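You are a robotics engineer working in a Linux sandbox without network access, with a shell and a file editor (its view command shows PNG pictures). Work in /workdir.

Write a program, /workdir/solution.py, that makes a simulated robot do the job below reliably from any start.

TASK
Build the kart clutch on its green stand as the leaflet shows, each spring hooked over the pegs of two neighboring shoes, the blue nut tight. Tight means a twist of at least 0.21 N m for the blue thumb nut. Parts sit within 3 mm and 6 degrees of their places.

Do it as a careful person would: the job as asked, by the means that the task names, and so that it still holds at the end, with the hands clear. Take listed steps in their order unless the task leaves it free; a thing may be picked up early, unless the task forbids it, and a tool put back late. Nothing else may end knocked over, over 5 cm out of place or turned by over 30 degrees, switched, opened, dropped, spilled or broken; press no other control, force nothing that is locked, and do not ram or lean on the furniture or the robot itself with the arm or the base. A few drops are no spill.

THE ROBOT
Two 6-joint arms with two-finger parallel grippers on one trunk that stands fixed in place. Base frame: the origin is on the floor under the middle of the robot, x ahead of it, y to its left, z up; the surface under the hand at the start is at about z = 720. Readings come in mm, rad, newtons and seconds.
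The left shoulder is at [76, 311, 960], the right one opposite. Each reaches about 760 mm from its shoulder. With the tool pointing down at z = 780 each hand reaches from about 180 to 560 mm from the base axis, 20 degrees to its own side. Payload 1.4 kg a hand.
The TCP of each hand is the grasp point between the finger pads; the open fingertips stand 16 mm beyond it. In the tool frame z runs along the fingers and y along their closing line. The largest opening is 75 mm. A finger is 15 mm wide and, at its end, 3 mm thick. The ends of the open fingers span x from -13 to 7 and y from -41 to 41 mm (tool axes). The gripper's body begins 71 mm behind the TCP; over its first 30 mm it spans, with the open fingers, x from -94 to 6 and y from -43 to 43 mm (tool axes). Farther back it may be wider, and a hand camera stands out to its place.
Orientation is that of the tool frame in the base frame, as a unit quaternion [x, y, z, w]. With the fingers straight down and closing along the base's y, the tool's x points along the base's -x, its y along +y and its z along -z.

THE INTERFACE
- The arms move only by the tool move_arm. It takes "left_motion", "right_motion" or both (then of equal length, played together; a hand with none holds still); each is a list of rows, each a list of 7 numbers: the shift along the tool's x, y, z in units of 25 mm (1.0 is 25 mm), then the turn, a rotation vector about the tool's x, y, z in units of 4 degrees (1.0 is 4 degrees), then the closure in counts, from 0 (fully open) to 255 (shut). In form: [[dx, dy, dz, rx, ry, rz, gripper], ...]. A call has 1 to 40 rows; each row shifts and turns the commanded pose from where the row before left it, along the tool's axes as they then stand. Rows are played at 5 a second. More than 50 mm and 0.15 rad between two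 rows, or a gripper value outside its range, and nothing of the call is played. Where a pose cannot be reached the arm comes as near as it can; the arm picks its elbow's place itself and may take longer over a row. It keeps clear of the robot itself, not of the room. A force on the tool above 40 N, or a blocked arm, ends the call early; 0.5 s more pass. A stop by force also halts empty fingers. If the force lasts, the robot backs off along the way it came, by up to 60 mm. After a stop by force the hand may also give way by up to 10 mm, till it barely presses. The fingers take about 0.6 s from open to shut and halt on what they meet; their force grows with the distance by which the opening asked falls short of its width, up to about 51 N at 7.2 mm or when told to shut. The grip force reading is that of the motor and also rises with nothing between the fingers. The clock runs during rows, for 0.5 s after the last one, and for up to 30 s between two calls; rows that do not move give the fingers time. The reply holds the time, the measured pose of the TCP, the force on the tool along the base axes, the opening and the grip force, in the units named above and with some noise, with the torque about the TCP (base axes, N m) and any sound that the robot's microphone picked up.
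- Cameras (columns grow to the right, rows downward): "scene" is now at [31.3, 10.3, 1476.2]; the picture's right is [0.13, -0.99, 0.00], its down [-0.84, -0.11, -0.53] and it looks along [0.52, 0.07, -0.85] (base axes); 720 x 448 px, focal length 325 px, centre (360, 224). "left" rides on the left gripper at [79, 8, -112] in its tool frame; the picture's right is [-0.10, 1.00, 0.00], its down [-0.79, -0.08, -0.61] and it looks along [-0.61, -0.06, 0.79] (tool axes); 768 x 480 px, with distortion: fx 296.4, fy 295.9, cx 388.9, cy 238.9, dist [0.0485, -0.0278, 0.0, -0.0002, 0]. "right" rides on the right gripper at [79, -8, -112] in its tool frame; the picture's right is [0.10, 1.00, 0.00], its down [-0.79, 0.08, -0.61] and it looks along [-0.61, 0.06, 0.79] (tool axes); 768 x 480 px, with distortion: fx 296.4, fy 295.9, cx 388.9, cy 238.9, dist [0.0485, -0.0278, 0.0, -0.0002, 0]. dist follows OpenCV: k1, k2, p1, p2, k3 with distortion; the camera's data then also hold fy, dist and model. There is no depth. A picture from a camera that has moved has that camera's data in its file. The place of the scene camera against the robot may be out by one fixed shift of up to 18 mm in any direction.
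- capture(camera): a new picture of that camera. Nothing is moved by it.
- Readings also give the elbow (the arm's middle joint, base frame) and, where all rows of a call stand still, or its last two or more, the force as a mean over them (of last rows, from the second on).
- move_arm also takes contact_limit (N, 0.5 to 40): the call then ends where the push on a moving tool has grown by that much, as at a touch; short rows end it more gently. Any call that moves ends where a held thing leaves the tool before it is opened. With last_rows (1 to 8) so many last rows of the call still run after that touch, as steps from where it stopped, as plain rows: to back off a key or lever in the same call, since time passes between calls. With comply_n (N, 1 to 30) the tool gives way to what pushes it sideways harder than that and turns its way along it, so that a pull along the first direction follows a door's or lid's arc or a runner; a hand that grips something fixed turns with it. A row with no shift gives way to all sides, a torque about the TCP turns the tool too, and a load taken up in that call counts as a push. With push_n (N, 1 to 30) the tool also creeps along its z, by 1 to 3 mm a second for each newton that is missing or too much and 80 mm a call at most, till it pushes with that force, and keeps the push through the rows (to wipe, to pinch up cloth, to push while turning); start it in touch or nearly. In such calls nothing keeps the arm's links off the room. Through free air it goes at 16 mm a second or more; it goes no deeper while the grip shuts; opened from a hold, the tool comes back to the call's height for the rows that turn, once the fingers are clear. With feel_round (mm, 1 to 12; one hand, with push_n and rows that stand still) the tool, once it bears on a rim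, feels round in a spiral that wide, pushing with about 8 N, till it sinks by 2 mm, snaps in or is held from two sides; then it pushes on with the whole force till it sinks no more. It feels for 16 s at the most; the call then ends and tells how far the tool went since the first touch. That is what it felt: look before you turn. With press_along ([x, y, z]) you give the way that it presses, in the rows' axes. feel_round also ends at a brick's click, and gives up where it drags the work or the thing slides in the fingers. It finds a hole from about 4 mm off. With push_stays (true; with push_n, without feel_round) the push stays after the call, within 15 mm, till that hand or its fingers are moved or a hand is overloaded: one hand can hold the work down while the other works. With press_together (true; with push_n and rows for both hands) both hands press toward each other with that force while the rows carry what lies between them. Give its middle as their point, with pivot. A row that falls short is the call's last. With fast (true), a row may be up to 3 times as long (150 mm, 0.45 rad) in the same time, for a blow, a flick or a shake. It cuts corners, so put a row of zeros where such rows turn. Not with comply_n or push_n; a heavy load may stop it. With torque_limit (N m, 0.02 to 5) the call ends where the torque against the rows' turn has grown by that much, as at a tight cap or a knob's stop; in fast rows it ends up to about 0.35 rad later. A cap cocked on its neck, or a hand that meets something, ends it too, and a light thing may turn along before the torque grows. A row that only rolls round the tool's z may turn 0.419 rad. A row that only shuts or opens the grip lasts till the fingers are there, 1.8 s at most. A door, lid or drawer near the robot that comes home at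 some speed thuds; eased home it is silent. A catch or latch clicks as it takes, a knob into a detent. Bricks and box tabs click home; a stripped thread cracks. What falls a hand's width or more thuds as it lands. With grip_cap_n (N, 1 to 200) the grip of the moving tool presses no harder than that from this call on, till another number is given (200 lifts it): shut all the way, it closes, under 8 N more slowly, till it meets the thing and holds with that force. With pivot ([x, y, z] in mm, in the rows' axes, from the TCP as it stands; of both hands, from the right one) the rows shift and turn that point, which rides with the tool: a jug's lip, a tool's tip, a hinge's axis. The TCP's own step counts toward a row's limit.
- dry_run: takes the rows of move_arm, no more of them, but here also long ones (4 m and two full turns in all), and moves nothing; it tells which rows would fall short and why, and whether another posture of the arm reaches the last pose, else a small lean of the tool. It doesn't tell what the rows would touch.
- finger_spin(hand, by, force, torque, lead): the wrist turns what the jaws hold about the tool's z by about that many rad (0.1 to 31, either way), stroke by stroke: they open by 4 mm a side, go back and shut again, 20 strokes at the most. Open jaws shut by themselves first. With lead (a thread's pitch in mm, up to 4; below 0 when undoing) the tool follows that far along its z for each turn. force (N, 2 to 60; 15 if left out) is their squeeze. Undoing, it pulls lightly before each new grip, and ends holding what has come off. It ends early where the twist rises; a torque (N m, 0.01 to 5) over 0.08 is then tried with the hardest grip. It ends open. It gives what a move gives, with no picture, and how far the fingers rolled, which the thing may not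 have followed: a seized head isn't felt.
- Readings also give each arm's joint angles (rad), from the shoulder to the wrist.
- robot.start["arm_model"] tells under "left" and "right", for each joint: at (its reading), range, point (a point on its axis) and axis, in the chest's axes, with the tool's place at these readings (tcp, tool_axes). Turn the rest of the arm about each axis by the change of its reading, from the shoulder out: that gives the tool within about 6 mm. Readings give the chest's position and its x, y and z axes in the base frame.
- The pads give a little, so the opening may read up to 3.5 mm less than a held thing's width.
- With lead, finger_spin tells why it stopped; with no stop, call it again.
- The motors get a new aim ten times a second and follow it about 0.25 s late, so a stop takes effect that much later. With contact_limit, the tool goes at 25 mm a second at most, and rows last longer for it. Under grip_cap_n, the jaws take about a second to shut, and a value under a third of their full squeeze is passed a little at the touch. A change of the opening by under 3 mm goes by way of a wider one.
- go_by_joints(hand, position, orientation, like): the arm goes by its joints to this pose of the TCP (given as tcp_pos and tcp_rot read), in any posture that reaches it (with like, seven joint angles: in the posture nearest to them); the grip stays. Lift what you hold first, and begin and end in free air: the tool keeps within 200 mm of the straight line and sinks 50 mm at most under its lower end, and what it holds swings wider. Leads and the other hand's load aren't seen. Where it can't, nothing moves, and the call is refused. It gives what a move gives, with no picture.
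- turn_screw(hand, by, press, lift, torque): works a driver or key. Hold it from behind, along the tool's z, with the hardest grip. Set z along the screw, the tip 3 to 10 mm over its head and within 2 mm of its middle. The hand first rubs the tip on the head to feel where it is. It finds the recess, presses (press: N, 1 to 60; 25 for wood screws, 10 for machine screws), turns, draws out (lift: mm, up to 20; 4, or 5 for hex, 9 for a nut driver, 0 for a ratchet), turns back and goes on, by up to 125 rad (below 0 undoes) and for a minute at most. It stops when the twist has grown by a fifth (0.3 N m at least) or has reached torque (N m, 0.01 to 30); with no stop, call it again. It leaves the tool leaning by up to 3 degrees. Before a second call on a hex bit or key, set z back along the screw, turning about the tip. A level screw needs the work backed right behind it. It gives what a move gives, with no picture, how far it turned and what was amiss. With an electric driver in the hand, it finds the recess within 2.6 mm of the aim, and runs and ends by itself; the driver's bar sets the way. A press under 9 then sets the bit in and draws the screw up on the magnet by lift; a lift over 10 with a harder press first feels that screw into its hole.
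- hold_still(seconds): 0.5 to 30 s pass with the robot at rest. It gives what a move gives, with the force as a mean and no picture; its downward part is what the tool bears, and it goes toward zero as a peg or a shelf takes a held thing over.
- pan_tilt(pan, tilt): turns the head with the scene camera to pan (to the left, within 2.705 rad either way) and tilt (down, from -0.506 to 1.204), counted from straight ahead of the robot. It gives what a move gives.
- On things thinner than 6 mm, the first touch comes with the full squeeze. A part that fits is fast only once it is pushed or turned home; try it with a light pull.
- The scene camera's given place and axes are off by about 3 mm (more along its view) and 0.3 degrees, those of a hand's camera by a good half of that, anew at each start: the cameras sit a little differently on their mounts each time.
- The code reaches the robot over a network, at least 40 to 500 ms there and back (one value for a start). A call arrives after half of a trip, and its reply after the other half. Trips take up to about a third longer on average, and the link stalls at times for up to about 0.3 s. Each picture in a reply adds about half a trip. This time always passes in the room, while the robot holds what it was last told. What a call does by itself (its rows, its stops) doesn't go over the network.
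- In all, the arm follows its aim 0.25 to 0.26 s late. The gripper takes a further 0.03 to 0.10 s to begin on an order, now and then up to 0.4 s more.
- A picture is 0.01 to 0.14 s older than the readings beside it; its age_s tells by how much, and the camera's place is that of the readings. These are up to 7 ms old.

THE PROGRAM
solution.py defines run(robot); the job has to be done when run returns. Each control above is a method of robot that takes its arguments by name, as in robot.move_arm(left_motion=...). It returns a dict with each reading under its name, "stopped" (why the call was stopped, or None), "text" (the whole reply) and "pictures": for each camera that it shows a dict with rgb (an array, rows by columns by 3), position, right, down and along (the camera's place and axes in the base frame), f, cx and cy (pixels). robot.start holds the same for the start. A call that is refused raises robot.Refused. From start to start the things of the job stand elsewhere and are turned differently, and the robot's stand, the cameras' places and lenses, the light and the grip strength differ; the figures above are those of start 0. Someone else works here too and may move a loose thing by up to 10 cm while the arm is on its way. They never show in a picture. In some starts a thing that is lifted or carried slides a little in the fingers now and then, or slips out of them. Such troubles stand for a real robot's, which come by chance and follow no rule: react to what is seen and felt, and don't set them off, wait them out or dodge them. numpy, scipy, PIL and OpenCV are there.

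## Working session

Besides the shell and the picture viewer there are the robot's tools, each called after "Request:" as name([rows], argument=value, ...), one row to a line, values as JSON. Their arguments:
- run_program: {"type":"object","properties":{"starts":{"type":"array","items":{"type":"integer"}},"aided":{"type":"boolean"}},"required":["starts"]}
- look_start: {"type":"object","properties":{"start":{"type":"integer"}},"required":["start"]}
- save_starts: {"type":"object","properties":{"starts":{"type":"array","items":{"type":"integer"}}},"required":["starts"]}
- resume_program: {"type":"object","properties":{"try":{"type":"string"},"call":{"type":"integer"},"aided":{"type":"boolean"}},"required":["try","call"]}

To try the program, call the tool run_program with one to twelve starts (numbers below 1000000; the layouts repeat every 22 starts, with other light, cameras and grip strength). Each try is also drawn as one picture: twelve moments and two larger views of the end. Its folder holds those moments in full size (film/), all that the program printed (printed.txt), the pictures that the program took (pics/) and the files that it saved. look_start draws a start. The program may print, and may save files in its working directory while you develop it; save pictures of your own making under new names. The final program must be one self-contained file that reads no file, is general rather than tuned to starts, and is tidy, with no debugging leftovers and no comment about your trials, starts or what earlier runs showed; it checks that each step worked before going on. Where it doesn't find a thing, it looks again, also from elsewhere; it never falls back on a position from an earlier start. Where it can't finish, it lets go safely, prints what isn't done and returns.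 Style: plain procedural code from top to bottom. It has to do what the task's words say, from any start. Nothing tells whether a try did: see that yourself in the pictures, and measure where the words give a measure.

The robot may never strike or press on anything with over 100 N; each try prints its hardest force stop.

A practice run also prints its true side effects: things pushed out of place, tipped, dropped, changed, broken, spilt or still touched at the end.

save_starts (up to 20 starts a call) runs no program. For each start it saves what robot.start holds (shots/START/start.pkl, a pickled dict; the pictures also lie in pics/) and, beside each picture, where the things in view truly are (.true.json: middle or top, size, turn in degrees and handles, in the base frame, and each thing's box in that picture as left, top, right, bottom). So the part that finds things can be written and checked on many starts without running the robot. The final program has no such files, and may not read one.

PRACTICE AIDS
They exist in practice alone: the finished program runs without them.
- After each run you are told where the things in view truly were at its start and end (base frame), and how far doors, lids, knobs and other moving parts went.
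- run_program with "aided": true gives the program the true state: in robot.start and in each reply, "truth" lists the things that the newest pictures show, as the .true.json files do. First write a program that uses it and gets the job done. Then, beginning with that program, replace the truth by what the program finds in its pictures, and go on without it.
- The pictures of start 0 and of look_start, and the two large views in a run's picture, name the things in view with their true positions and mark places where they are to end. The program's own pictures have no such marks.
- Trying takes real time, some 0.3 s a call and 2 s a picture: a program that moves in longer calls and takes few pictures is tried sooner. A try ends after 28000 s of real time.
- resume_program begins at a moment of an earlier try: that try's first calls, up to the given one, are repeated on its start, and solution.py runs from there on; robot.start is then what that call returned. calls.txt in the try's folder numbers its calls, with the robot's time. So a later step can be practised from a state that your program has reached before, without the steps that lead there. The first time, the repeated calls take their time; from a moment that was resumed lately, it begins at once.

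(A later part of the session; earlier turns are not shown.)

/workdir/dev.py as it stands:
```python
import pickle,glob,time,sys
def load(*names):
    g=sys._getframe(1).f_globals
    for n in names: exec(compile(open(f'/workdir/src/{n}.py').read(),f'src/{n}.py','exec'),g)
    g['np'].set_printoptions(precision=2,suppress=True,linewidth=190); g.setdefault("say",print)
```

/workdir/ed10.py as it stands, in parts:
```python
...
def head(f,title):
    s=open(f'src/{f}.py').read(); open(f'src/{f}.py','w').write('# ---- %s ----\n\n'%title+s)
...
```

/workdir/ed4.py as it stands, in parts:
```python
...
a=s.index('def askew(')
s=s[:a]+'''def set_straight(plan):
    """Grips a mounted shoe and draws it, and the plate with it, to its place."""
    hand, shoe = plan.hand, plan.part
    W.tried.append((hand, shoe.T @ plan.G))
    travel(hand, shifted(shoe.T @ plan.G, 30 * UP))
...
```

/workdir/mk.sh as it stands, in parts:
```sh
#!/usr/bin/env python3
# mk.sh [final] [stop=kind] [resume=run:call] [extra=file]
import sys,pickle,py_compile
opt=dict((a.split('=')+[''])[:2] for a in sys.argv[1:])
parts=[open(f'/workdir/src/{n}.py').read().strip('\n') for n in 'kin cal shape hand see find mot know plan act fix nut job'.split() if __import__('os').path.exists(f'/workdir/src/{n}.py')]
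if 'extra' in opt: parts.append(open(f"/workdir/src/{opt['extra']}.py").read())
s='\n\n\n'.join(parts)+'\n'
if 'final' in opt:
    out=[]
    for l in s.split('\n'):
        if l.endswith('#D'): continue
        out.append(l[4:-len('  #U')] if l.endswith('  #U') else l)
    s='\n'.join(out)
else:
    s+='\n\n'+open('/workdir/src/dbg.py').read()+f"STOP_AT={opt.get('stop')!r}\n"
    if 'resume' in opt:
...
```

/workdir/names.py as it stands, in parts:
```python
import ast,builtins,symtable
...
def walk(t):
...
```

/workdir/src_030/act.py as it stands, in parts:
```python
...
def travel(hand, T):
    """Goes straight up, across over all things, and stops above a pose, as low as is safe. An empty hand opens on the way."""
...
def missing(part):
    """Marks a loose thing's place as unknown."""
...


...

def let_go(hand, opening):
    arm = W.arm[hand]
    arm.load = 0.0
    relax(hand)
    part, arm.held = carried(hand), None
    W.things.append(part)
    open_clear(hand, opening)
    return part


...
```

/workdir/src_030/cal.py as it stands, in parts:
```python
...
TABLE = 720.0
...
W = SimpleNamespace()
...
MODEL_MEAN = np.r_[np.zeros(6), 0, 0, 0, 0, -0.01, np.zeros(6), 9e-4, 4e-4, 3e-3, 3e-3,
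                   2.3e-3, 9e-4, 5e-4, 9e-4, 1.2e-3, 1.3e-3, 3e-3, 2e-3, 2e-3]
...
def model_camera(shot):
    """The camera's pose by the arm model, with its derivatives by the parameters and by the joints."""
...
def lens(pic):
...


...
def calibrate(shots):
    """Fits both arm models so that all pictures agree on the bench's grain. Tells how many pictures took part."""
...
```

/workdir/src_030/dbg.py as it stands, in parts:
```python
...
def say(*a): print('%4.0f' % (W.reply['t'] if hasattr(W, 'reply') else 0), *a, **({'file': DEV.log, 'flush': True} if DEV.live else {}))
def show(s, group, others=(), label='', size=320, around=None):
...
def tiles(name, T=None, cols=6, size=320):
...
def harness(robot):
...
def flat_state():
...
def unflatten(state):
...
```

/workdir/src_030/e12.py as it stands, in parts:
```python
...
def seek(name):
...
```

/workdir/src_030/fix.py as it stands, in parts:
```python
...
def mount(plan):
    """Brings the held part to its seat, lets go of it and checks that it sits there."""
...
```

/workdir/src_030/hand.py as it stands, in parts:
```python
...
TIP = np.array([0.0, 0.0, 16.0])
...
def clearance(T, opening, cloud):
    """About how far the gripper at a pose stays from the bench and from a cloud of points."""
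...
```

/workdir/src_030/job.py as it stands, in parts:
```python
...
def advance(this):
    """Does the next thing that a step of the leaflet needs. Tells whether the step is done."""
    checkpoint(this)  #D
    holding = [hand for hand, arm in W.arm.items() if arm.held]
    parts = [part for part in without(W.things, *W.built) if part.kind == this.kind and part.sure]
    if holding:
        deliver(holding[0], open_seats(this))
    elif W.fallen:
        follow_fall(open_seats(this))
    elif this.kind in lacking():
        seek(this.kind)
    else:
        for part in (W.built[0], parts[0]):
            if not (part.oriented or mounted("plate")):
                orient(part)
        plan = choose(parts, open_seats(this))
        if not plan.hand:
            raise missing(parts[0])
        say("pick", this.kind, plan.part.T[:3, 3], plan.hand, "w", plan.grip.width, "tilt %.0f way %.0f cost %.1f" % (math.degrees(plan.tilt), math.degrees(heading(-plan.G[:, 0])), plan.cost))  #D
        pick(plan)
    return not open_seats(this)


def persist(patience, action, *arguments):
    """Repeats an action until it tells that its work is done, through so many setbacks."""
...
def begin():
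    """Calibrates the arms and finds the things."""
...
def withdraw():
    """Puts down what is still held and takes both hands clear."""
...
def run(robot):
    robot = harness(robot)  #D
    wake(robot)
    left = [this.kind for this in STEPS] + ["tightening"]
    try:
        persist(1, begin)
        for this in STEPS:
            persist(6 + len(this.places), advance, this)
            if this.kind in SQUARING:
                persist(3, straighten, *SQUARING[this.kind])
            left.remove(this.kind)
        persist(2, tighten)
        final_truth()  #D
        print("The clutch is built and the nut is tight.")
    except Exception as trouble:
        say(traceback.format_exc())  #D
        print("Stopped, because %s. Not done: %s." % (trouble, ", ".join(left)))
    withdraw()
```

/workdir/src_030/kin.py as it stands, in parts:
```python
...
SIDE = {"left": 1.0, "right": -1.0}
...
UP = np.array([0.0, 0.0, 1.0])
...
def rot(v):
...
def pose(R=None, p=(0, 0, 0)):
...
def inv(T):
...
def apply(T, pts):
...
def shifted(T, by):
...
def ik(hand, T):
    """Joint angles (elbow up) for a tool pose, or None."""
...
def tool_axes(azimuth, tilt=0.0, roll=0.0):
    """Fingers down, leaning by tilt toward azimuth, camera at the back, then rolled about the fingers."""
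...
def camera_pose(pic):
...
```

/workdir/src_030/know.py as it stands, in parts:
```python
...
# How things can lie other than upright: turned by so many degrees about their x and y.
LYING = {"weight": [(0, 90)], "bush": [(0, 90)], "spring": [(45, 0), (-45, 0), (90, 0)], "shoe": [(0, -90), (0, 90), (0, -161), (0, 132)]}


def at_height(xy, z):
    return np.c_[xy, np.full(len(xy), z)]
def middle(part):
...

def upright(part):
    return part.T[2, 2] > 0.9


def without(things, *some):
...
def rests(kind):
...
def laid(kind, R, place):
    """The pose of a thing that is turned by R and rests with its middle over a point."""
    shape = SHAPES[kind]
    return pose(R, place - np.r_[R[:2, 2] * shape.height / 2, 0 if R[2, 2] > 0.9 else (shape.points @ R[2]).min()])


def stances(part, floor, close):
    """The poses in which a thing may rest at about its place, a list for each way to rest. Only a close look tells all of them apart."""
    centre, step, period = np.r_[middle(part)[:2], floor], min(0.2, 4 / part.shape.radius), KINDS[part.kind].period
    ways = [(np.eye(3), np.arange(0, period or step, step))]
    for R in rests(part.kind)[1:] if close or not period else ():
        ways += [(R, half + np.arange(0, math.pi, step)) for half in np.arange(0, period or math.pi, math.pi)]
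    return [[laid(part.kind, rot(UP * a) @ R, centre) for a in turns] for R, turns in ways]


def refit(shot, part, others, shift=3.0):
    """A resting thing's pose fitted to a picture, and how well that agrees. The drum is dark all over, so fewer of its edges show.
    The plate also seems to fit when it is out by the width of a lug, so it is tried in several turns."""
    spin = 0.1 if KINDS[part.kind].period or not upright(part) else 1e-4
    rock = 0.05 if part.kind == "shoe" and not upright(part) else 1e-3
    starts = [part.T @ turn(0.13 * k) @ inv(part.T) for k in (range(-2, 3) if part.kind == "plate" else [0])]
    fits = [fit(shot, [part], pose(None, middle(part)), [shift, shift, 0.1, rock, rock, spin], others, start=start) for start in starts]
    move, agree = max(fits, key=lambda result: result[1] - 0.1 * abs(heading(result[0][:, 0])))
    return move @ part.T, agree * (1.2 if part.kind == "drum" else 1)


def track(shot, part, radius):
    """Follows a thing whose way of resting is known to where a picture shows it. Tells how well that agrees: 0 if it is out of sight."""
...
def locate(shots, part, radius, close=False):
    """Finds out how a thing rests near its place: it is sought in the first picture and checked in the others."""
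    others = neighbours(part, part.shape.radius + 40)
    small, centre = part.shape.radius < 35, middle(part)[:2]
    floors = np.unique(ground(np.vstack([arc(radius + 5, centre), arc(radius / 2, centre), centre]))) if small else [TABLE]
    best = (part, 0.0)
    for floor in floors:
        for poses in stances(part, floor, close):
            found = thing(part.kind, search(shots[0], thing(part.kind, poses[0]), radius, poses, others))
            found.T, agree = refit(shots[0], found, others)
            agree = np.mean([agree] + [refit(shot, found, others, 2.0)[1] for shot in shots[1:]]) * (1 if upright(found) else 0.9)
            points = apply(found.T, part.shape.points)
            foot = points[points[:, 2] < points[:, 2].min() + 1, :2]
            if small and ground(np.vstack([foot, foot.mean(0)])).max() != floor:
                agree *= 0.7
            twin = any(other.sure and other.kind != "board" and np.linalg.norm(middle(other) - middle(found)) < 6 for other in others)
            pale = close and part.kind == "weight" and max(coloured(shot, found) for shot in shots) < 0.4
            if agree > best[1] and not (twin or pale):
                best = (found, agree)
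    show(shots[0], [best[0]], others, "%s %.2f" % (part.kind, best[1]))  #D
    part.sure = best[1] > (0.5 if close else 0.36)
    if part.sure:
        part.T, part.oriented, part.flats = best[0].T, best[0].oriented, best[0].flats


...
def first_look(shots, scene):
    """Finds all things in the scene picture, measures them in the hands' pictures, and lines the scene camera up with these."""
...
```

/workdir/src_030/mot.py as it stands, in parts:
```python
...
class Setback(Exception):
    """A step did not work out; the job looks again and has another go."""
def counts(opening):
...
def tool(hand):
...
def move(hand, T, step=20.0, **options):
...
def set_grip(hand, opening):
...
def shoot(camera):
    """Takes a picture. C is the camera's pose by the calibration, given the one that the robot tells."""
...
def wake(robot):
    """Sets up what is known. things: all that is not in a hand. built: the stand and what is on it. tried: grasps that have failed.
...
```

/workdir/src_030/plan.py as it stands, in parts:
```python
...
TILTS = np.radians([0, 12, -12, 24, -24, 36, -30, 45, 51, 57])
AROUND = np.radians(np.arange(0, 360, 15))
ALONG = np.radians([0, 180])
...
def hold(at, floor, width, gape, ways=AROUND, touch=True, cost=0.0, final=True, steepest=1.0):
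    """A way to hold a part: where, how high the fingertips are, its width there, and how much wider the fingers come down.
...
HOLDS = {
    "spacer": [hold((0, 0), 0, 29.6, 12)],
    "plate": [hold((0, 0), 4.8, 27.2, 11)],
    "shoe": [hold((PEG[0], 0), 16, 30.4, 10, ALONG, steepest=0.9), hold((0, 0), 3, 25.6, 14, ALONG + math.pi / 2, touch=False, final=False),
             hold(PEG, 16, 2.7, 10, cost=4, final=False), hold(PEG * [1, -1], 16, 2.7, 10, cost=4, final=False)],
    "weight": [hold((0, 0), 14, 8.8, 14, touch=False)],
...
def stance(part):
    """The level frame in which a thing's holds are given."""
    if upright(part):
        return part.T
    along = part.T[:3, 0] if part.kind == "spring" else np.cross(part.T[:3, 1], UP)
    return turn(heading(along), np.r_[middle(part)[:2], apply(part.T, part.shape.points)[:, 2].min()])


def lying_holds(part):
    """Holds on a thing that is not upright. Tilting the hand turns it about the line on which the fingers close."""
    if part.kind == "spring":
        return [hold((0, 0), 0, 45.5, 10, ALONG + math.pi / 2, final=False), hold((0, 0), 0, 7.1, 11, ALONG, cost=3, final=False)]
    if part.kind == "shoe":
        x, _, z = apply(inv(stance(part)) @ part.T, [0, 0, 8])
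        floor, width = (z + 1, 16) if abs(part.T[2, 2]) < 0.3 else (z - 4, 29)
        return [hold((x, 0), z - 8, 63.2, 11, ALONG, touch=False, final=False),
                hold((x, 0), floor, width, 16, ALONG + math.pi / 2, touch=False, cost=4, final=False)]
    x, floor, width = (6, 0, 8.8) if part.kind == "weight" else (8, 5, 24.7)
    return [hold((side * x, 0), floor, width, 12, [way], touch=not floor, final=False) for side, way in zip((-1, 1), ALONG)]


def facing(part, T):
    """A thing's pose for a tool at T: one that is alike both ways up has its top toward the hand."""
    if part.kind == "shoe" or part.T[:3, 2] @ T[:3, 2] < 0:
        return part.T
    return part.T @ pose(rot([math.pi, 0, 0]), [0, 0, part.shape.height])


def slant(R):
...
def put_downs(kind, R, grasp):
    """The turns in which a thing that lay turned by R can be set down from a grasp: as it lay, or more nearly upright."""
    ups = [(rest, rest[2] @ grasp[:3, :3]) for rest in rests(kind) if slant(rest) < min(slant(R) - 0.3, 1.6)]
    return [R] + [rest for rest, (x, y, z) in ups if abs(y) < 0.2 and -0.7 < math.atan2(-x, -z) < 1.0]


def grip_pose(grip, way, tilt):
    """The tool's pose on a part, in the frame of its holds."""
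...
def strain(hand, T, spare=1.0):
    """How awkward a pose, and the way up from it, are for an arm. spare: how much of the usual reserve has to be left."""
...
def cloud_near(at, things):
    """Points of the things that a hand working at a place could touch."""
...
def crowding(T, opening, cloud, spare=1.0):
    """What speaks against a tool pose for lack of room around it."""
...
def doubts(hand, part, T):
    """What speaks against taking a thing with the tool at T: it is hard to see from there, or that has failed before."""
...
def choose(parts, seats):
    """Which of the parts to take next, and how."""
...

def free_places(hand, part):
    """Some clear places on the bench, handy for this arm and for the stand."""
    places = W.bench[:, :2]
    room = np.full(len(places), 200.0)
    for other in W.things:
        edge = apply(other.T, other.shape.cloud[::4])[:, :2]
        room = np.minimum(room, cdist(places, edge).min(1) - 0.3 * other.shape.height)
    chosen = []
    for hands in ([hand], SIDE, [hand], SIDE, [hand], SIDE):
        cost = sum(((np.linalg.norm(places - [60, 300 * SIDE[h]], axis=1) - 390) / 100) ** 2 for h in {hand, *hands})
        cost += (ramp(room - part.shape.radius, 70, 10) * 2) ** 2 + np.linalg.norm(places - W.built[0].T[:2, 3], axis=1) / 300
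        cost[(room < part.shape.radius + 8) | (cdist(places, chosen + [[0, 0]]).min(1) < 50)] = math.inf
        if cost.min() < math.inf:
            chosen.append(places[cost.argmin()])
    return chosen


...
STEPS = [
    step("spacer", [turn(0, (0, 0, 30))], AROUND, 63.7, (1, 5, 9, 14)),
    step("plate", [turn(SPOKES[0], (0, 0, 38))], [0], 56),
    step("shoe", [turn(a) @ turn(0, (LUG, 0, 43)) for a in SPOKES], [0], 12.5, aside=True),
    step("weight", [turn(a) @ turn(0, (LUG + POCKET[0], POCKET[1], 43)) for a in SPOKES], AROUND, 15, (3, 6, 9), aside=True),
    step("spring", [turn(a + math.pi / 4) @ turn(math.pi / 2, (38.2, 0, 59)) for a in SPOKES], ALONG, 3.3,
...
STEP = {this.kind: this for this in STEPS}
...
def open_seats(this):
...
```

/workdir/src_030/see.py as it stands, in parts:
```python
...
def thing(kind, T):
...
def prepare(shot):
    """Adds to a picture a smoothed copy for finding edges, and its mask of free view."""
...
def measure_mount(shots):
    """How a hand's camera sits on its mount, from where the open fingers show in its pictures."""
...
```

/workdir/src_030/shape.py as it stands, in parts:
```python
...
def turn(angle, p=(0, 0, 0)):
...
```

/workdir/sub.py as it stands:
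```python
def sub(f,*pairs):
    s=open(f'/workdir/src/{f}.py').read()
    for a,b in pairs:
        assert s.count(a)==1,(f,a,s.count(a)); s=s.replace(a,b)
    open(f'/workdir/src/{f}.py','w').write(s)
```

```bash
cd /workdir; cat > ed33.py <<'EOF'
from sub import sub
sub('know',
('''LYING = {"weight": [(0, 90)], "bush": [(0, 90)], "spring": [(45, 0), (-45, 0), (90, 0)], "shoe": [(0, -90), (0, 90), (0, -161), (0, 132)]}
''','''LYING = {"weight": [(0, 90)], "bush": [(0, 90)], "spring": [(45, 0), (-45, 0), (90, 0)], "shoe": [(0, -90), (0, 90), (0, -161), (0, 132)]}
# Flat round things, which may come to lean on a ledge when they fall.
DISCS = ("spacer", "guard", "washer", "nut")
'''),
('''def upright(part):
    return part.T[2, 2] > 0.9
''','''def upright(part):
    return part.T[2, 2] > (0.998 if part.kind in DISCS else 0.9)
'''),
('''    return pose(R, place - np.r_[R[:2, 2] * shape.height / 2, 0 if R[2, 2] > 0.9 else (shape.points @ R[2]).min()])
''','''    return pose(R, place - np.r_[R[:2, 2] * shape.height / 2, 0 if upright(thing(kind, R)) else (shape.points @ R[2]).min()])
'''),
('''    return [[laid(part.kind, rot(UP * a) @ R, centre) for a in turns] for R, turns in ways]
''','''    for rise in (7, 13, 19, 25) if close and part.kind in DISCS else ():
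        ways.append((rot([0, math.asin(rise / 2 / part.shape.radius), 0]), np.arange(0, 2 * math.pi, math.pi / 8)))
    if close and part.kind == "guard":
        ways.append((rot([0, math.pi, 0]), [0]))
    return [[laid(part.kind, rot(UP * a) @ R, centre) for a in turns] for R, turns in ways]
'''),
('''    rock = 0.05 if part.kind == "shoe" and not upright(part) else 1e-3
''','''    rock = 1e-3 if upright(part) else 0.05 if part.kind == "shoe" else 0.7 / part.shape.radius if part.kind in DISCS else 1e-3
'''),
('''            agree = np.mean([agree] + [refit(shot, found, others, 2.0)[1] for shot in shots[1:]]) * (1 if upright(found) else 0.9)
''','''            agree = np.mean([agree] + [refit(shot, found, others, 2.0)[1] for shot in shots[1:]])
            if not upright(thing(part.kind, poses[0])):
                agree *= 0 if upright(found) else 0.85 if part.kind in DISCS else 0.9
            say("  stance %.0f %.0f %.2f" % (floor, math.degrees(slant(found.T)), agree), middle(found))  #D
'''))
sub('plan',
('''    along = part.T[:3, 0] if part.kind == "spring" else np.cross(part.T[:3, 1], UP)
''','''    along = part.T[:3, 0] if part.kind == "spring" else part.T[:3, 2] if part.kind in DISCS else np.cross(part.T[:3, 1], UP)
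'''),
('''    x, floor, width = (6, 0, 8.8) if part.kind == "weight" else (8, 5, 24.7)
''','''    if part.kind in DISCS:
        grip, collar = HOLDS[part.kind][0], part.kind == "guard"
        x, _, z = apply(inv(stance(part)) @ part.T, [0, 0, grip.floor - (0 if collar else 2)])
        return [hold((x, 0), max(z, 0), grip.width, grip.gape, ALONG, touch=collar or z < 0, final=False)]
    x, floor, width = (6, 0, 8.8) if part.kind == "weight" else (8, 5, 24.7)
'''),
('''    if part.kind == "shoe" or part.T[:3, 2] @ T[:3, 2] < 0:
''','''    if part.kind in ("shoe", "guard", "nut") or part.T[:3, 2] @ T[:3, 2] < 0:
'''),
('''    ups = [(rest, rest[2] @ grasp[:3, :3]) for rest in rests(kind) if slant(rest) < min(slant(R) - 0.3, 1.6)]
''','''    ups = [(rest, rest[2] @ grasp[:3, :3]) for rest in rests(kind) if slant(rest) < min(slant(R) - (0.05 if kind in DISCS else 0.3), 1.6)]
'''),
('''def free_places(hand, part):
''','''def rim_pose(part, azimuth, roll, back=0.0, rise=0.0):
    """The tool at the rim of the overturned guard, or so far back and up from there. Rolled by a quarter, it has one finger under the rim."""
    R = tool_axes(azimuth, 1.02, roll)
    return pose(R, apply(turn(azimuth, middle(part) * [1, 1, 0]), [-25 - back, 0, TABLE + 10 + rise]) - R @ TIP)


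def overturning(part):
    """The easiest way to turn the guard over: the hand, the way that its fingers point, and its roll at first."""
    cloud = np.vstack([apply(other.T, other.shape.cloud) for other in without(W.things, part)])
    ways = []
    for hand, azimuth, roll in itertools.product(SIDE, AROUND, (-math.pi / 2, math.pi / 2)):
        poses = [rim_pose(part, azimuth, side * roll, back, rise) for side in (1, -1) for back, rise in ((0, 0), (40, 0), (0, 40))]
        poses += [rim_pose(part, azimuth, share * roll, 0, 130) for share in (-0.5, 0, 0.5)]
        cost = max(strain(hand, T, 0.5) for T in poses)
        if cost < math.inf:
            cost += max(crowding(shifted(T, 5 * UP), 18, cloud, 2) for T in poses) + doubts(hand, part, poses[0])
            ways.append((cost, hand, azimuth, roll))
    if not ways or min(ways)[0] == math.inf:
        raise Setback("the guard lies upside down where no hand can turn it over")
    return min(ways)[1:]


def free_places(hand, part):
'''))
sub('act',
('''def let_go(hand, opening):
''','''def turn_over(part):
    """Turns the guard right side up: a finger slides under its rim, and the hand lifts it, rolls by half a turn and lays it down."""
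    hand, azimuth, roll = overturning(part)
    say("turn over", hand, math.degrees(azimuth), roll)  #D
    W.tried.append((hand, rim_pose(part, azimuth, roll)))
    travel(hand, rim_pose(part, azimuth, roll, 40))
    set_grip(hand, 18)
    track(shoot(hand), part, 10)
    # The fingers' opening, the share of the roll, how far back and up the tool goes, and in what steps.
    for opening, share, back, rise, stride in ((18, 1, 40, -4, 10), (18, 1, 0, -4, 5), (0, 1, 0, 130, 10), (0, 0, 0, 130, 20), (0, -1, 0, 130, 20),
                                               (0, -1, 0, 40, 10), (18, -1, 0, 5, 5), (18, -1, 40, 5, 5)):
        if counts(opening) != W.arm[hand].grip:
            set_grip(hand, opening)
        if not move(hand, rim_pose(part, azimuth, share * roll, back, rise), stride, free=rise > 100):
            break
        say("  turning", W.arm[hand].opening, apply(tool(hand), TIP) - apply(rim_pose(part, azimuth, share * roll, back, rise), TIP), W.reply[hand + "_ft_force"])  #D
        show(shoot(hand), [part], (), "turning")  #D
    set_grip(hand, 18)


def let_go(hand, opening):
'''))
sub('job',
('''        seek(this.kind)
    else:
''','''        seek(this.kind)
    elif this.kind == "guard" and parts[0].T[2, 2] < 0:
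        turn_over(parts[0])
        raise missing(parts[0])
    else:
'''),
('persist(6 + len(this.places), advance, this)','persist(10 + len(this.places), advance, this)'))
EOF
python3 ed33.py
cat > t110.py <<'EOF'
import fake; fake.say=lambda *a:None
from fake import *
import glob,sys,dev
def raw(run,n):
    f=glob.glob(f'runs/{run}/pics/{n:03d}_*.png')[0]; pic=json.load(open(f[:-4]+'.json')); pic['rgb']=cv2.imread(f)[...,::-1].copy()
    hand=f.split('_')[-1][:-4]; K,dist=lens(pic); given=camera_pose(pic)
    s=SimpleNamespace(hand=hand,rgb=pic['rgb'],K=K,dist=dist,given=given,C=W.head@given)
    if hand in SIDE:
        s.q=ik(hand,given@inv(W.mount[hand]));s.slack=np.zeros(6);s.scatter=np.zeros(6);s.opening=75; s.C=model_camera(s)[0]
    return s
def shot(run,n,o=75):
    s=raw(run,n); s.opening=o; return prepare(s)
def setup(run):
    import os
    if os.path.exists(f'/tmp/{run}.pkl'):
        unflatten(pickle.load(open(f'/tmp/{run}.pkl','rb'))); W.reply={'t':0}; W.fallen=None; return
    cks=pickle.load(open('runs/029_start188/dev.pkl','rb'))[0]
    n,reply,state=pickle.loads(cks[0]);unflatten(state);W.reply=reply
    W.model={h:MODEL_MEAN.copy() for h in SIDE}; W.head=np.eye(4); W.built=[]; W.things=[]
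    ns=sorted(int(f.split('/')[-1][:3]) for f in glob.glob(f'runs/{run}/pics/*.png') if not f.split('/')[-1].startswith('000'))
    kinds={n:glob.glob(f'runs/{run}/pics/{n:03d}_*.png')[0].split('_')[-1][:-4] for n in ns[:25]}
    hs=[n for n in kinds if kinds[n]!='scene'][:18]; sc=[n for n in kinds if kinds[n]=='scene' and n>hs[-1]][0]
    shots=[raw(run,n) for n in hs]
    for h in SIDE:
        measure_mount([s for s in shots if s.hand==h])
    for s in shots: s.C=model_camera(s)[0]
    print('cal',calibrate(shots)); shots=[prepare(s) for s in shots]
    first_look(shots,shot(run,sc)); W.built=[p for p in W.things if p.kind=='stand']
    pickle.dump(flat_state(),open(f'/tmp/{run}.pkl','wb'))
if __name__=='__main__':
    setup(sys.argv[1]); print([(p.kind,middle(p).round().tolist(),p.sure) for p in W.things])
EOF
(time python3 t110.py 032_start22021 | tail -2) 2>&1 & (python3 t110.py 032_start22008 | tail -2); wait
```

```text
cal 18
[('stand', [499.0, 153.0, 774.0], np.True_), ('board', [469.0, -231.0, 728.0], np.True_), ('drum', [664.0, 389.0, 745.0], np.True_), ('plate', [331.0, 152.0, 729.0], np.True_), ('guard', [449.0, 455.0, 725.0], np.True_), ('nut', [364.0, 578.0, 728.0], np.True_), ('bush', [516.0, 302.0, 740.0], np.True_), ('spring', [543.0, -212.0, 735.0], np.True_), ('spring', [496.0, -226.0, 735.0], np.True_), ('spring', [399.0, -253.0, 735.0], np.True_), ('spring', [447.0, -238.0, 735.0], np.True_), ('washer', [485.0, -278.0, 734.0], np.True_), ('shoe', [574.0, 42.0, 732.0], np.True_), ('shoe', [621.0, 118.0, 732.0], np.True_), ('shoe', [620.0, -46.0, 732.0], np.True_), ('shoe', [714.0, -180.0, 732.0], np.True_), ('spacer', [454.0, 277.0, 724.0], np.True_), ('weight', [436.0, -294.0, 736.0], np.True_), ('weight', [429.0, 27.0, 732.0], np.True_), ('weight',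 [608.0, 187.0, 732.0], np.True_), ('weight', [477.0, 32.0, 732.0], np.True_)]
cal 18
[('stand', [442.0, 155.0, 774.0], np.True_), ('board', [472.0, -159.0, 728.0], np.True_), ('drum', [615.0, -1.0, 745.0], np.True_), ('plate', [567.0, 378.0, 729.0], np.True_), ('guard', [412.0, 492.0, 725.0], np.True_), ('nut', [438.0, 373.0, 728.0], np.True_), ('bush', [605.0, 235.0, 740.0], np.True_), ('spring', [549.0, -158.0, 735.0], np.True_), ('spring', [399.0, -162.0, 735.0], np.True_), ('spring', [499.0, -160.0, 735.0], np.True_), ('spring', [449.0, -161.0, 735.0], np.True_), ('washer', [476.0, -209.0, 734.0], np.True_), ('shoe', [404.0, 42.0, 732.0], np.True_), ('shoe', [285.0, -131.0, 732.0], np.True_), ('shoe', [308.0, 30.0, 732.0], np.True_), ('shoe', [566.0, 140.0, 732.0], np.True_), ('spacer', [389.0, 285.0, 724.0], np.True_), ('weight', [711.0, -81.0, 732.0], np.True_), ('weight', [442.0, -53.0, 733.0], np.True_), ('weight', [553.0, -255.0, 732.0], np.True_), ('weight', [482.0, 24.0, 732.0], np.True_)]

real	0m16.448s
user	0m14.143s
sys	0m0.330s
```

```bash
cd /workdir; cat > t111.py <<'EOF'
from t110 import *
import time
G=locate.__globals__
def test(run,kind,xy,ns,opens=(75,75),verbose=True,after=()):
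    setup(run); W.things=[p for p in W.things if p.kind in('stand','board','drum',kind,'nut')]; W.tried=[]
    part=next(p for p in W.things if p.kind==kind)
    if xy is not None: part.T=turn(0,(*xy,720))
    out=[]; G['say']=lambda *a: out.append(a[0].split(None,1)[1])
    t=time.time(); locate([shot(run,n,o) for n,o in zip(ns,opens)],part,15,close=True)
    print(kind,ns,part.sure,middle(part).round(1),'slant %.0f'%math.degrees(slant(part.T)),'%.1fs'%(time.time()-t),'|',' | '.join(out))
    for n in after: print('   track',n,'%.2f'%track(shot(run,n),part,8),middle(part).round(1),'slant %.0f'%math.degrees(slant(part.T)))
    return part
if __name__=='__main__':
    for ns,af in (((748,750),(752,)),((754,756),()),((763,765),(767,773,734))): p=test('032_start22021','washer',(505,-88),ns,after=af)
    G['say']=lambda *a:None
    plan=choose([p],open_seats(STEP['washer'])); print(plan.hand,plan.cost,math.degrees(plan.tilt),vars(plan.grip), (stance(p)@plan.G).round(2))
    for ns,af in (((702,704),(708,712)),): p=test('032_start22008','guard',(535,312),ns,after=af)
    t=time.time(); print(overturning(p),time.time()-t)
    test('032_start22021','washer',None,(723,726),(75,41))
    test('032_start22008','guard',None,(681,684),(75,46))
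    tiles('v/a.png',[t for t,l in zip(TILES,LABELS)][-16:],cols=4,size=300)
EOF
python3 t111.py
```

```text
washer (748, 750) True [504.9 -83.8 727.6] slant 27 0.4s | 720 0 0.60 | 720 20 0.63 | 720 27 0.68 | 720 47 0.40 | 720 54 0.37 | 736 0 0.61 | 736 31 0.38 | 736 31 0.33 | 736 37 0.33 | 736 58 0.31
   track 752 0.65 [505.6 -83.1 727.6] slant 26
washer (754, 756) True [506.1 -87.1 727.6] slant 27 0.4s | 720 0 0.62 | 720 24 0.66 | 720 27 0.70 | 720 46 0.41 | 720 55 0.36 | 736 0 0.33 | 736 27 0.36 | 736 33 0.36 | 736 35 0.34 | 736 59 0.45
washer (763, 765) True [505.3 -83.8 727.6] slant 27 0.4s | 720 0 0.61 | 720 21 0.65 | 720 27 0.68 | 720 48 0.41 | 720 51 0.40 | 736 0 0.61 | 736 26 0.34 | 736 31 0.35 | 736 37 0.33 | 736 63 0.40
   track 767 0.72 [507.2 -85.  727.6] slant 29
   track 773 0.63 [506.4 -82.4 727.6] slant 29
   track 734 0.89 [504.5 -84.  727.6] slant 27
Traceback (most recent call last):
  File "/workdir/t111.py", line 16, in <module>
    plan=choose([p],open_seats(STEP['washer'])); print(plan.hand,plan.cost,math.degrees(plan.tilt),vars(plan.grip), (stance(p)@plan.G).round(2))
                                                                                        ^^^^^^^^^
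AttributeError: 'types.SimpleNamespace' object has no attribute 'tilt'
```

```bash
cd /workdir; cat > t112.py <<'EOF'
from t111 import *
p=test('032_start22021','washer',(505,-88),(763,765))
grip=lying_holds(p)[0]; print(vars(grip)); frame=stance(p); print(frame.round(2), p.T.round(2))
own=apply(p.T,p.shape.cloud); oth=cloud_near(frame[:3,3],without(W.things,p))
for tilt in TILTS[:7]:
  for way in ALONG:
    T=frame@grip_pose(grip,way,tilt); print('%.0f %.0f'%(math.degrees(tilt),math.degrees(way)),[round(strain(h,T),1) for h in SIDE],clearance(shifted(T,2.5*UP),41.4,oth).round(1),clearance(shifted(T,2.5*UP),33.4,own).round(1))
EOF
python3 t112.py
```

```text
washer (763, 765) True [505.3 -83.8 727.6] slant 27 0.4s | 720 0 0.61 | 720 21 0.65 | 720 27 0.68 | 720 48 0.41 | 720 51 0.40 | 736 0 0.61 | 736 26 0.34 | 736 31 0.35 | 736 37 0.33 | 736 63 0.40
{'at': (np.float64(-2.954736529721708), 0), 'floor': np.float64(1.765931784858072), 'width': 29.4, 'gape': 12, 'ways': array([0.  , 3.14]), 'touch': np.False_, 'cost': 0.0, 'final': False, 'steepest': 1.0}
[[  0.01  -1.     0.   505.27]
 [  1.     0.01   0.   -83.79]
 [  0.     0.     1.   720.01]
 [  0.     0.     0.     1.  ]] [[  0.    -1.     0.01 505.26]
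 [  0.89   0.01   0.45 -84.47]
 [ -0.45   0.     0.89 726.23]
 [  0.     0.     0.     1.  ]]
0 0 [inf, np.float64(2.7)] 1.0 2.4
0 180 [inf, np.float64(1.1)] -2.4 2.4
12 0 [inf, np.float64(0.5)] -0.0 2.4
12 180 [inf, inf] -2.0 2.4
-12 0 [inf, inf] 1.8 2.4
-12 180 [inf, np.float64(0.9)] -2.4 2.4
24 0 [inf, np.float64(0.3)] -1.0 2.4
24 180 [inf, inf] -1.6 2.4
-24 0 [inf, inf] 1.9 2.4
-24 180 [inf, np.float64(0.8)] -2.4 2.4
36 0 [inf, np.float64(0.4)] -2.2 2.4
36 180 [np.float64(3.6), inf] -1.3 2.4
-30 0 [inf, inf] 1.7 2.4
-30 180 [inf, np.float64(0.8)] -2.4 2.4
```

```bash
cd /workdir; python3 - <<'EOF'
from sub import sub
sub('plan',('''        x, _, z = apply(inv(stance(part)) @ part.T, [0, 0, grip.floor - (0 if collar else 2)])
        return [hold((x, 0), max(z, 0), grip.width, grip.gape, ALONG, touch=collar or z < 0, final=False)]
''','''        z = apply(inv(stance(part)) @ part.T, [0, 0, grip.floor - (0 if collar else 2)])[2]
        return [hold((x, 0), max(z, 0), grip.width, grip.gape, ALONG, collar or z < 0, cost=x / 3, final=False) for x in (0, 3)]
'''))
EOF
python3 t111.py | tail -n +8
```

```text
right 4.905078840375865 12.000000000000002 {'at': (3, 0), 'floor': np.float64(1.74024690652905), 'width': 29.4, 'gape': 12, 'ways': array([0.  , 3.14]), 'touch': np.False_, 'cost': 1.0, 'final': False, 'steepest': 1.0} [[  0.13  -0.99  -0.03 504.34]
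 [ -0.97  -0.13   0.21 -83.  ]
 [ -0.21   0.    -0.98 738.72]
 [  0.     0.     0.     1.  ]]
guard (702, 704) True [533.5 311.3 725.2] slant 179 0.7s | 720 0 0.25 | 720 5 0.22 | 720 9 0.30 | 720 12 0.25 | 720 15 0.20 | 720 179 0.57
   track 708 0.76 [535.4 312.7 725.2] slant 179
   track 712 0.71 [534.  314.4 725.2] slant 180
('left', np.float64(6.021385919380437), -1.5707963267948966) 0.5659735202789307
washer (723, 726) True [ 475.8 -208.6  733.5] slant 0 0.6s | 720 0 0.00 | 720 11 0.56 | 720 21 0.50 | 720 42 0.34 | 720 64 0.38 | 724 0 0.51 | 724 8 0.56 | 724 9 0.49 | 724 44 0.34 | 724 62 0.28 | 732 0 0.71 | 732 2 0.00 | 732 24 0.35 | 732 43 0.29 | 732 61 0.25
guard (681, 684) True [450.4 456.5 725.2] slant 0 0.6s | 720 0 0.66 | 720 1 0.00 | 720 7 0.36 | 720 11 0.36 | 720 15 0.35 | 720 177 0.38
```

View /workdir/v/a.png

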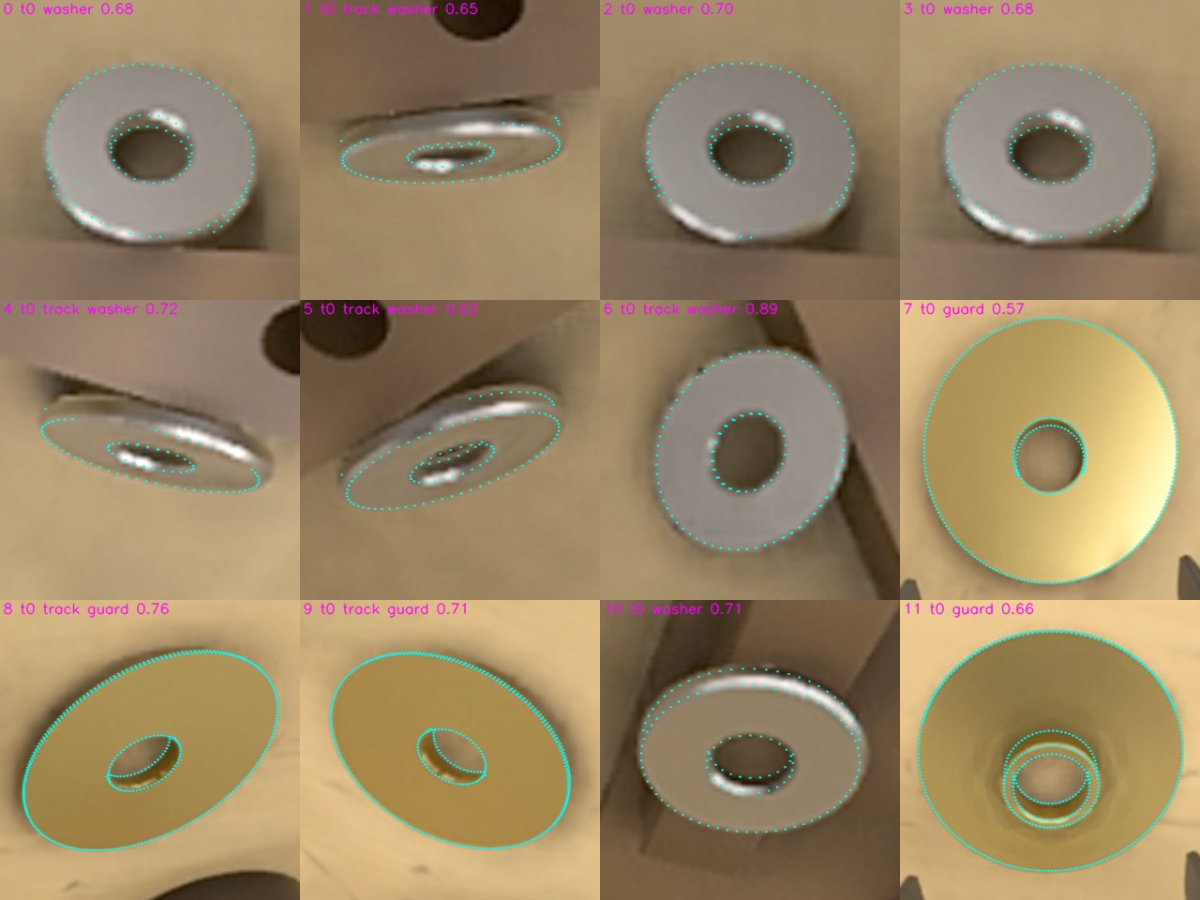

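```bash
cd /workdir; python3 - <<'EOF'
from sub import sub
sub('know',('agree *= 0 if upright(found) else 0.85 if part.kind in DISCS else 0.9','agree *= 0 if upright(found) else 0.9'))
EOF
cat > src/e13.py <<'EOF'
def experiment(robot):
    robot = harness(robot); wake(robot)
    name = "guard" if robot.start["t"] > 1790 else "washer"
    begin()
    stand = W.built[0]; stand.oriented = True
    later = [this.kind for this in STEPS][[this.kind for this in STEPS].index(name):]
    W.things = [p for p in W.things if p.kind in later + ["stand", "board"] and (p is stand or np.linalg.norm(p.T[:2, 3] - stand.T[:2, 3]) > 60)]
    for this in STEPS:
        if this.kind == name: break
        for seat in open_seats(this):
            p = thing(this.kind, seat.T); p.place, p.sure, p.oriented = seat.place, True, True
            W.things.append(p); W.built.append(p)
    for p in W.things:
        if p.kind == name: p.sure = False
    say([(p.kind, middle(p), p.sure) for p in without(W.things, *W.built)])
    persist(5, advance, STEP[name])
    print("done", name)
    withdraw()
EOF
./mk.sh extra=e13; grep -n "capture" runs/032_start22021/calls.txt | sed -n '/^7[23]/p' | tr '\n' ' '; python3 -c "
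import json
for f in ['runs/032_start22021/pics/738_scene.json','runs/032_start22008/pics/700_scene.json']: print({k:v for k,v in json.load(open(f)).items() if k in ('t','time','age_s')})"; tail -3 runs/032_start22021/calls.txt; sed -n '660,690p' runs/032_start22021/calls.txt | tr '\n' ';'
```

```text
{'age_s': 0.028}
{'age_s': 0.078}
717 1759.2 s move_arm
718 1759.5 s capture
719 1766.2 s move_arm
660 1565.3 s move_arm;661 1570.8 s move_arm;662 1576.0 s move_arm;663 1576.3 s capture;664 1577.7 s move_arm;665 1580.1 s move_arm;666 1580.4 s capture;667 1583.2 s move_arm;668 1584.4 s move_arm;669 1584.7 s capture;670 1587.3 s move_arm;671 1590.6 s move_arm;672 1592.2 s move_arm;673 1598.9 s move_arm;674 1599.2 s capture;675 1605.8 s move_arm;676 1606.1 s capture;677 1613.7 s move_arm;678 1614.0 s capture;679 1619.9 s move_arm;680 1620.2 s capture;681 1623.6 s move_arm;682 1623.9 s capture;683 1630.2 s move_arm;684 1638.5 s move_arm;685 1638.8 s capture;686 1647.5 s move_arm;687 1653.2 s move_arm;688 1653.5 s capture;689 1656.8 s move_arm;690 1657.1 s capture;
```

```bash
cd /workdir; sed -n '612,645p' runs/032_start22008/calls.txt | tr '\n' ';'; tail -2 runs/032_start22008/calls.txt
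```

```text
612 1556.4 s capture;613 1561.8 s move_arm;614 1565.2 s move_arm;615 1567.0 s move_arm;616 1568.3 s move_arm;617 1570.9 s move_arm;618 1571.4 s capture;619 1575.5 s move_arm;620 1579.7 s move_arm;621 1580.2 s capture;622 1581.8 s move_arm;623 1584.6 s move_arm;624 1585.1 s capture;625 1588.1 s move_arm;626 1589.5 s move_arm;627 1589.9 s capture;628 1592.8 s move_arm;629 1597.0 s move_arm;630 1598.8 s move_arm;631 1601.2 s move_arm;632 1601.7 s capture;633 1606.5 s move_arm;634 1607.0 s capture;635 1612.5 s move_arm;636 1613.0 s capture;637 1618.8 s move_arm;638 1619.3 s capture;639 1625.8 s move_arm;640 1626.3 s capture;641 1631.5 s move_arm;642 1631.9 s capture;643 1638.0 s move_arm;644 1638.4 s capture;645 1643.6 s move_arm;808 2118.8 s capture
809 2125.6 s move_arm
```

```bash
cd /workdir; sed -i 's/> 1790/> 1620/' src/e13.py; ./mk.sh extra=e13; grep -n "1620" solution.py | cut -c1-100; grep -n "def turn_over\|def overturning" solution.py
```

```text
2288:    name = "guard" if robot.start["t"] > 1620 else "washer"
1421:def overturning(part):
1732:def turn_over(part):
```

Request:
resume_program(try="032_start22008", call=640, aided=true)

```text
start 22008: the program ran to its end; ended at 1888 s after 99 calls; force stops 0; side effects: none; picture: runs/033_start22008/film.png
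truly, at the start (base frame, mm): black spacer middle [466.0, 275.0, 724.0], turned -160.0 degrees; drive plate middle [342.0, 151.0, 729.0], turned -151.0 degrees; clutch shoe middle [586.0, 37.0, 732.0], turned 113.0 degrees; brass weight middle [439.0, 26.0, 732.0], turned 111.0 degrees; red spring middle [409.0, -254.0, 735.0], turned -74.0 degrees; clutch shoe middle [633.0, 113.0, 732.0], turned 116.0 degrees; brass weight middle [446.0, -295.0, 736.0], turned -141.0 degrees; red spring middle [457.0, -240.0, 735.0], turned -74.0 degrees; clutch shoe middle [631.0, -45.0, 732.0], turned -88.0 degrees; brass weight middle [619.0, 185.0, 732.0], turned 105.0 degrees; red spring middle [505.0, -226.0, 735.0], turned -74.0 degrees; clutch shoe middle [726.0, -184.0, 732.0], turned 157.0 degrees; brass weight middle [488.0, 31.0, 732.0], turned -75.0 degrees; red spring middle [553.0, -212.0, 735.0], turned -74.0 degrees; bronze bush middle [529.0, 300.0, 740.0], turned -80.0 degrees; gold grease guard middle [463.0, 453.0, 725.0], turned -32.0 degrees
truly, at the end (base frame, mm): drive plate middle [510.0, 150.0, 767.0], turned -87.0 degrees; clutch shoe middle [508.0, 183.0, 775.0], turned 91.0 degrees; red spring middle [484.0, 122.0, 783.0], turned 137.0 degrees; clutch shoe middle [478.0, 148.0, 775.0], turned -177.0 degrees; red spring middle [482.0, 176.0, 783.0], turned 48.0 degrees; clutch shoe middle [512.0, 117.0, 775.0], turned -87.0 degrees; bronze bush middle [510.0, 150.0, 795.0], turned -94.0 degrees; gold grease guard middle [511.0, 150.0, 793.0], turned -120.0 degrees; clutch drum middle [675.0, 386.0, 745.0], turned -178.0 degrees; thrust washer middle [495.0, -278.0, 733.0], turned -74.0 degrees; blue thumb nut middle [378.0, 576.0, 728.0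], turned -91.0 degrees
done guard
```

```bash
cd /workdir; ./mk.sh final; python3 names.py | head -1; cp solution.py final_034.py; ls -l --time-style=full-iso runs/033_start22008 | cut -c30-; ls -l --time-style=full-iso runs/033_start22008/pics | sed -n '2,5p;$p' | cut -c30-; grep -v "stance\|^ *[0-9]* *\(mount\|head\) " runs/033_start22008/log.txt | cut -c1-150 | head -50; python3 - <<'EOF'
import pickle,cv2,numpy as np
_,T,L=pickle.load(open('runs/033_start22008/dev.pkl','rb'))
import glob
fs=sorted(glob.glob('runs/033_start22008/pics/*.png')); print(len(fs))
t=[cv2.imdecode(x,1) for x,l in zip(T,L) if l[1].startswith(('turning','guard','seated'))][-12:]; t+=[0*t[0]]*(-len(t)%6)
cv2.imwrite('v/a.png',np.vstack([np.hstack(t[i:i+6]) for i in range(0,len(t),6)]))
EOF
uptime
```

```text
unused {'ConvexHull', 'run'}

647 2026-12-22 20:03:50.474067893 +0000 calls.pkl
506 1970-01-01 00:00:00.000000000 +0000 calls.txt
180 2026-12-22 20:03:50.472920583 +0000 dev.pkl
096 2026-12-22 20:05:27.569883814 +0000 film
872 1970-01-01 00:00:00.000000000 +0000 film.png
828 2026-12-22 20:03:50.469102844 +0000 log.txt
096 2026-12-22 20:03:41.793375391 +0000 pics
 11 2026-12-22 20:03:42.069879958 +0000 printed.txt
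922 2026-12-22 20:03:50.475770593 +0000 snaps.pkl
917 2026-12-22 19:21:54.091285139 +0000 solution.py
92 1970-01-01 00:00:00.000000000 +0000 701_scene.json
31 1970-01-01 00:00:00.000000000 +0000 701_scene.png
72 1970-01-01 00:00:00.000000000 +0000 705_left.json
38 1970-01-01 00:00:00.000000000 +0000 705_left.png
78 1970-01-01 00:00:00.000000000 +0000 800_left.png
1731 [('board', array([ 506.62, -219.76,  728.02]), np.True_), ('drum', array([663.87, 388.24, 745.  ]), np.True_), ('guard', array([538.93, 309.2 , 7
1731 # 42 guard
1731 frame turn 0.6 18
1731 TRUTH bush (0 0 75) y175 t0; plate (0 0 47) y-177 t0; shoe r32 a4 z55 y3 t0; shoe r33 a4 z55 y1 t0; shoe r33 a4 z55 y3 t0; shoe r33 a4 z55 y3 t0;
1753 seek guard [533.82 311.18 730.24] True
1753 # 46 guard
1753 TRUTH bush (0 0 75) y175 t0; plate (0 0 47) y-177 t0; shoe r32 a4 z55 y3 t0; shoe r33 a4 z55 y1 t0; shoe r33 a4 z55 y3 t0; shoe r33 a4 z55 y3 t0;
1753 turn over left 0.0 -1.5707963267948966
1767   turning 18.6 [ 1.18 -0.97  5.33] [-0.7, -0.9, 4.3]
1771   turning 18.6 [-0.28  1.21  4.08] [-3.0, 1.0, -2.1]
1778   turning 1.1 [ -7.6    1.27 -11.86] [0.1, 0.5, -6.5]
1784   turning 1.1 [-2.94  0.89 -3.77] [-0.2, 1.2, -6.1]
1789   turning 1.1 [1.55 0.4  1.11] [1.3, 0.5, 3.5]
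1794   turning 1.1 [ 0.79  0.43 -0.1 ] [-2.9, 0.5, 3.7]
1800   turning 18.0 [3.44 0.58 3.35] [-2.2, -0.2, 4.4]
1805   turning 18.0 [10.67  0.95  7.42] [2.5, 0.9, 3.2]
1807 SETBACK the guard is not where it was
1807 # 68 guard
1807 TRUTH bush (0 0 75) y175 t0; plate (0 0 47) y-177 t0; shoe r32 a4 z55 y3 t0; shoe r33 a4 z55 y1 t0; shoe r33 a4 z55 y3 t0; shoe r33 a4 z55 y3 t0;
1826 seek guard [544.41 311.95 720.  ] True
1826 # 74 guard
1826 TRUTH bush (0 0 75) y175 t0; plate (0 0 47) y-177 t0; shoe r32 a4 z55 y3 t0; shoe r33 a4 z55 y1 t0; shoe r33 a4 z55 y3 t0; shoe r33 a4 z55 y3 t0;
1826 pick guard [544.41 311.95 720.  ] left w 32.6 tilt 12 way -0 cost 0.4
1840   down [-1.74  0.14 -0.78]
1842   grip 32.2 32.6 54.8 [-0.67  0.17 -0.79]
1842   held 0.68 [0.52 0.09 0.02] [-0.   -0.05 -0.  ] least 0.30 FRESH
1845 # 83 guard
1845 TRUTH bush (0 0 75) y175 t0; plate (0 0 47) y-177 t0; shoe r32 a4 z55 y3 t0; shoe r33 a4 z55 y1 t0; shoe r33 a4 z55 y3 t0; shoe r33 a4 z55 y3 t0;
1852   stand 0.58 [498.89 151.48 719.93] [ 0.34  0.74 -0.07] [-0.12  0.17 -0.35] yaws [-0.6 -2.1 -0.7 -1.2 -0.7] [ 0.3  0.  -0.7 -0.7]
1852   held 0.75 [ 0.07 -0.   -0.06] [ 0.01  0.01 -0.  ] least 0.95 
1856   stand 0.68 [499.58 150.96 720.09] [-0.51 -0.7   0.09] [-0.11  0.18  0.07] yaws [-0.8 -1.9 -1.1 -1.5 -0.8] [ 0.2 -0.  -0.8 -0.6]
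1856   held 0.74 [ 0.04 -0.01 -0.08] [ 0.02 -0.07  0.  ] least 0.94 
1862   peck [0. 0.] [0.1  0.32 7.51] [ 1.78 -0.09 -0.75]
1870   peck [0. 0.] [-1.15  0.48  1.96] [ 0.02 -0.37 -8.81]
1873   slid [ 0.2   0.5  -0.75] 0
1879   stand 0.66 [499.69 151.25 720.26] [ 0.23 -0.2   0.26] [-0.03  0.12  0.16] yaws [-0.8 -1.9 -1.1 -1.5 -0.8] [ 0.2 -0.  -0.8 -0.6]
1879   seated 0.72 [0.27 0.14 0.46] tilt 0.2
1888 end, cpu 18
39
 20:06:28 up  8:05,  0 users,  load average: 0.01, 0.02, 0.00
```

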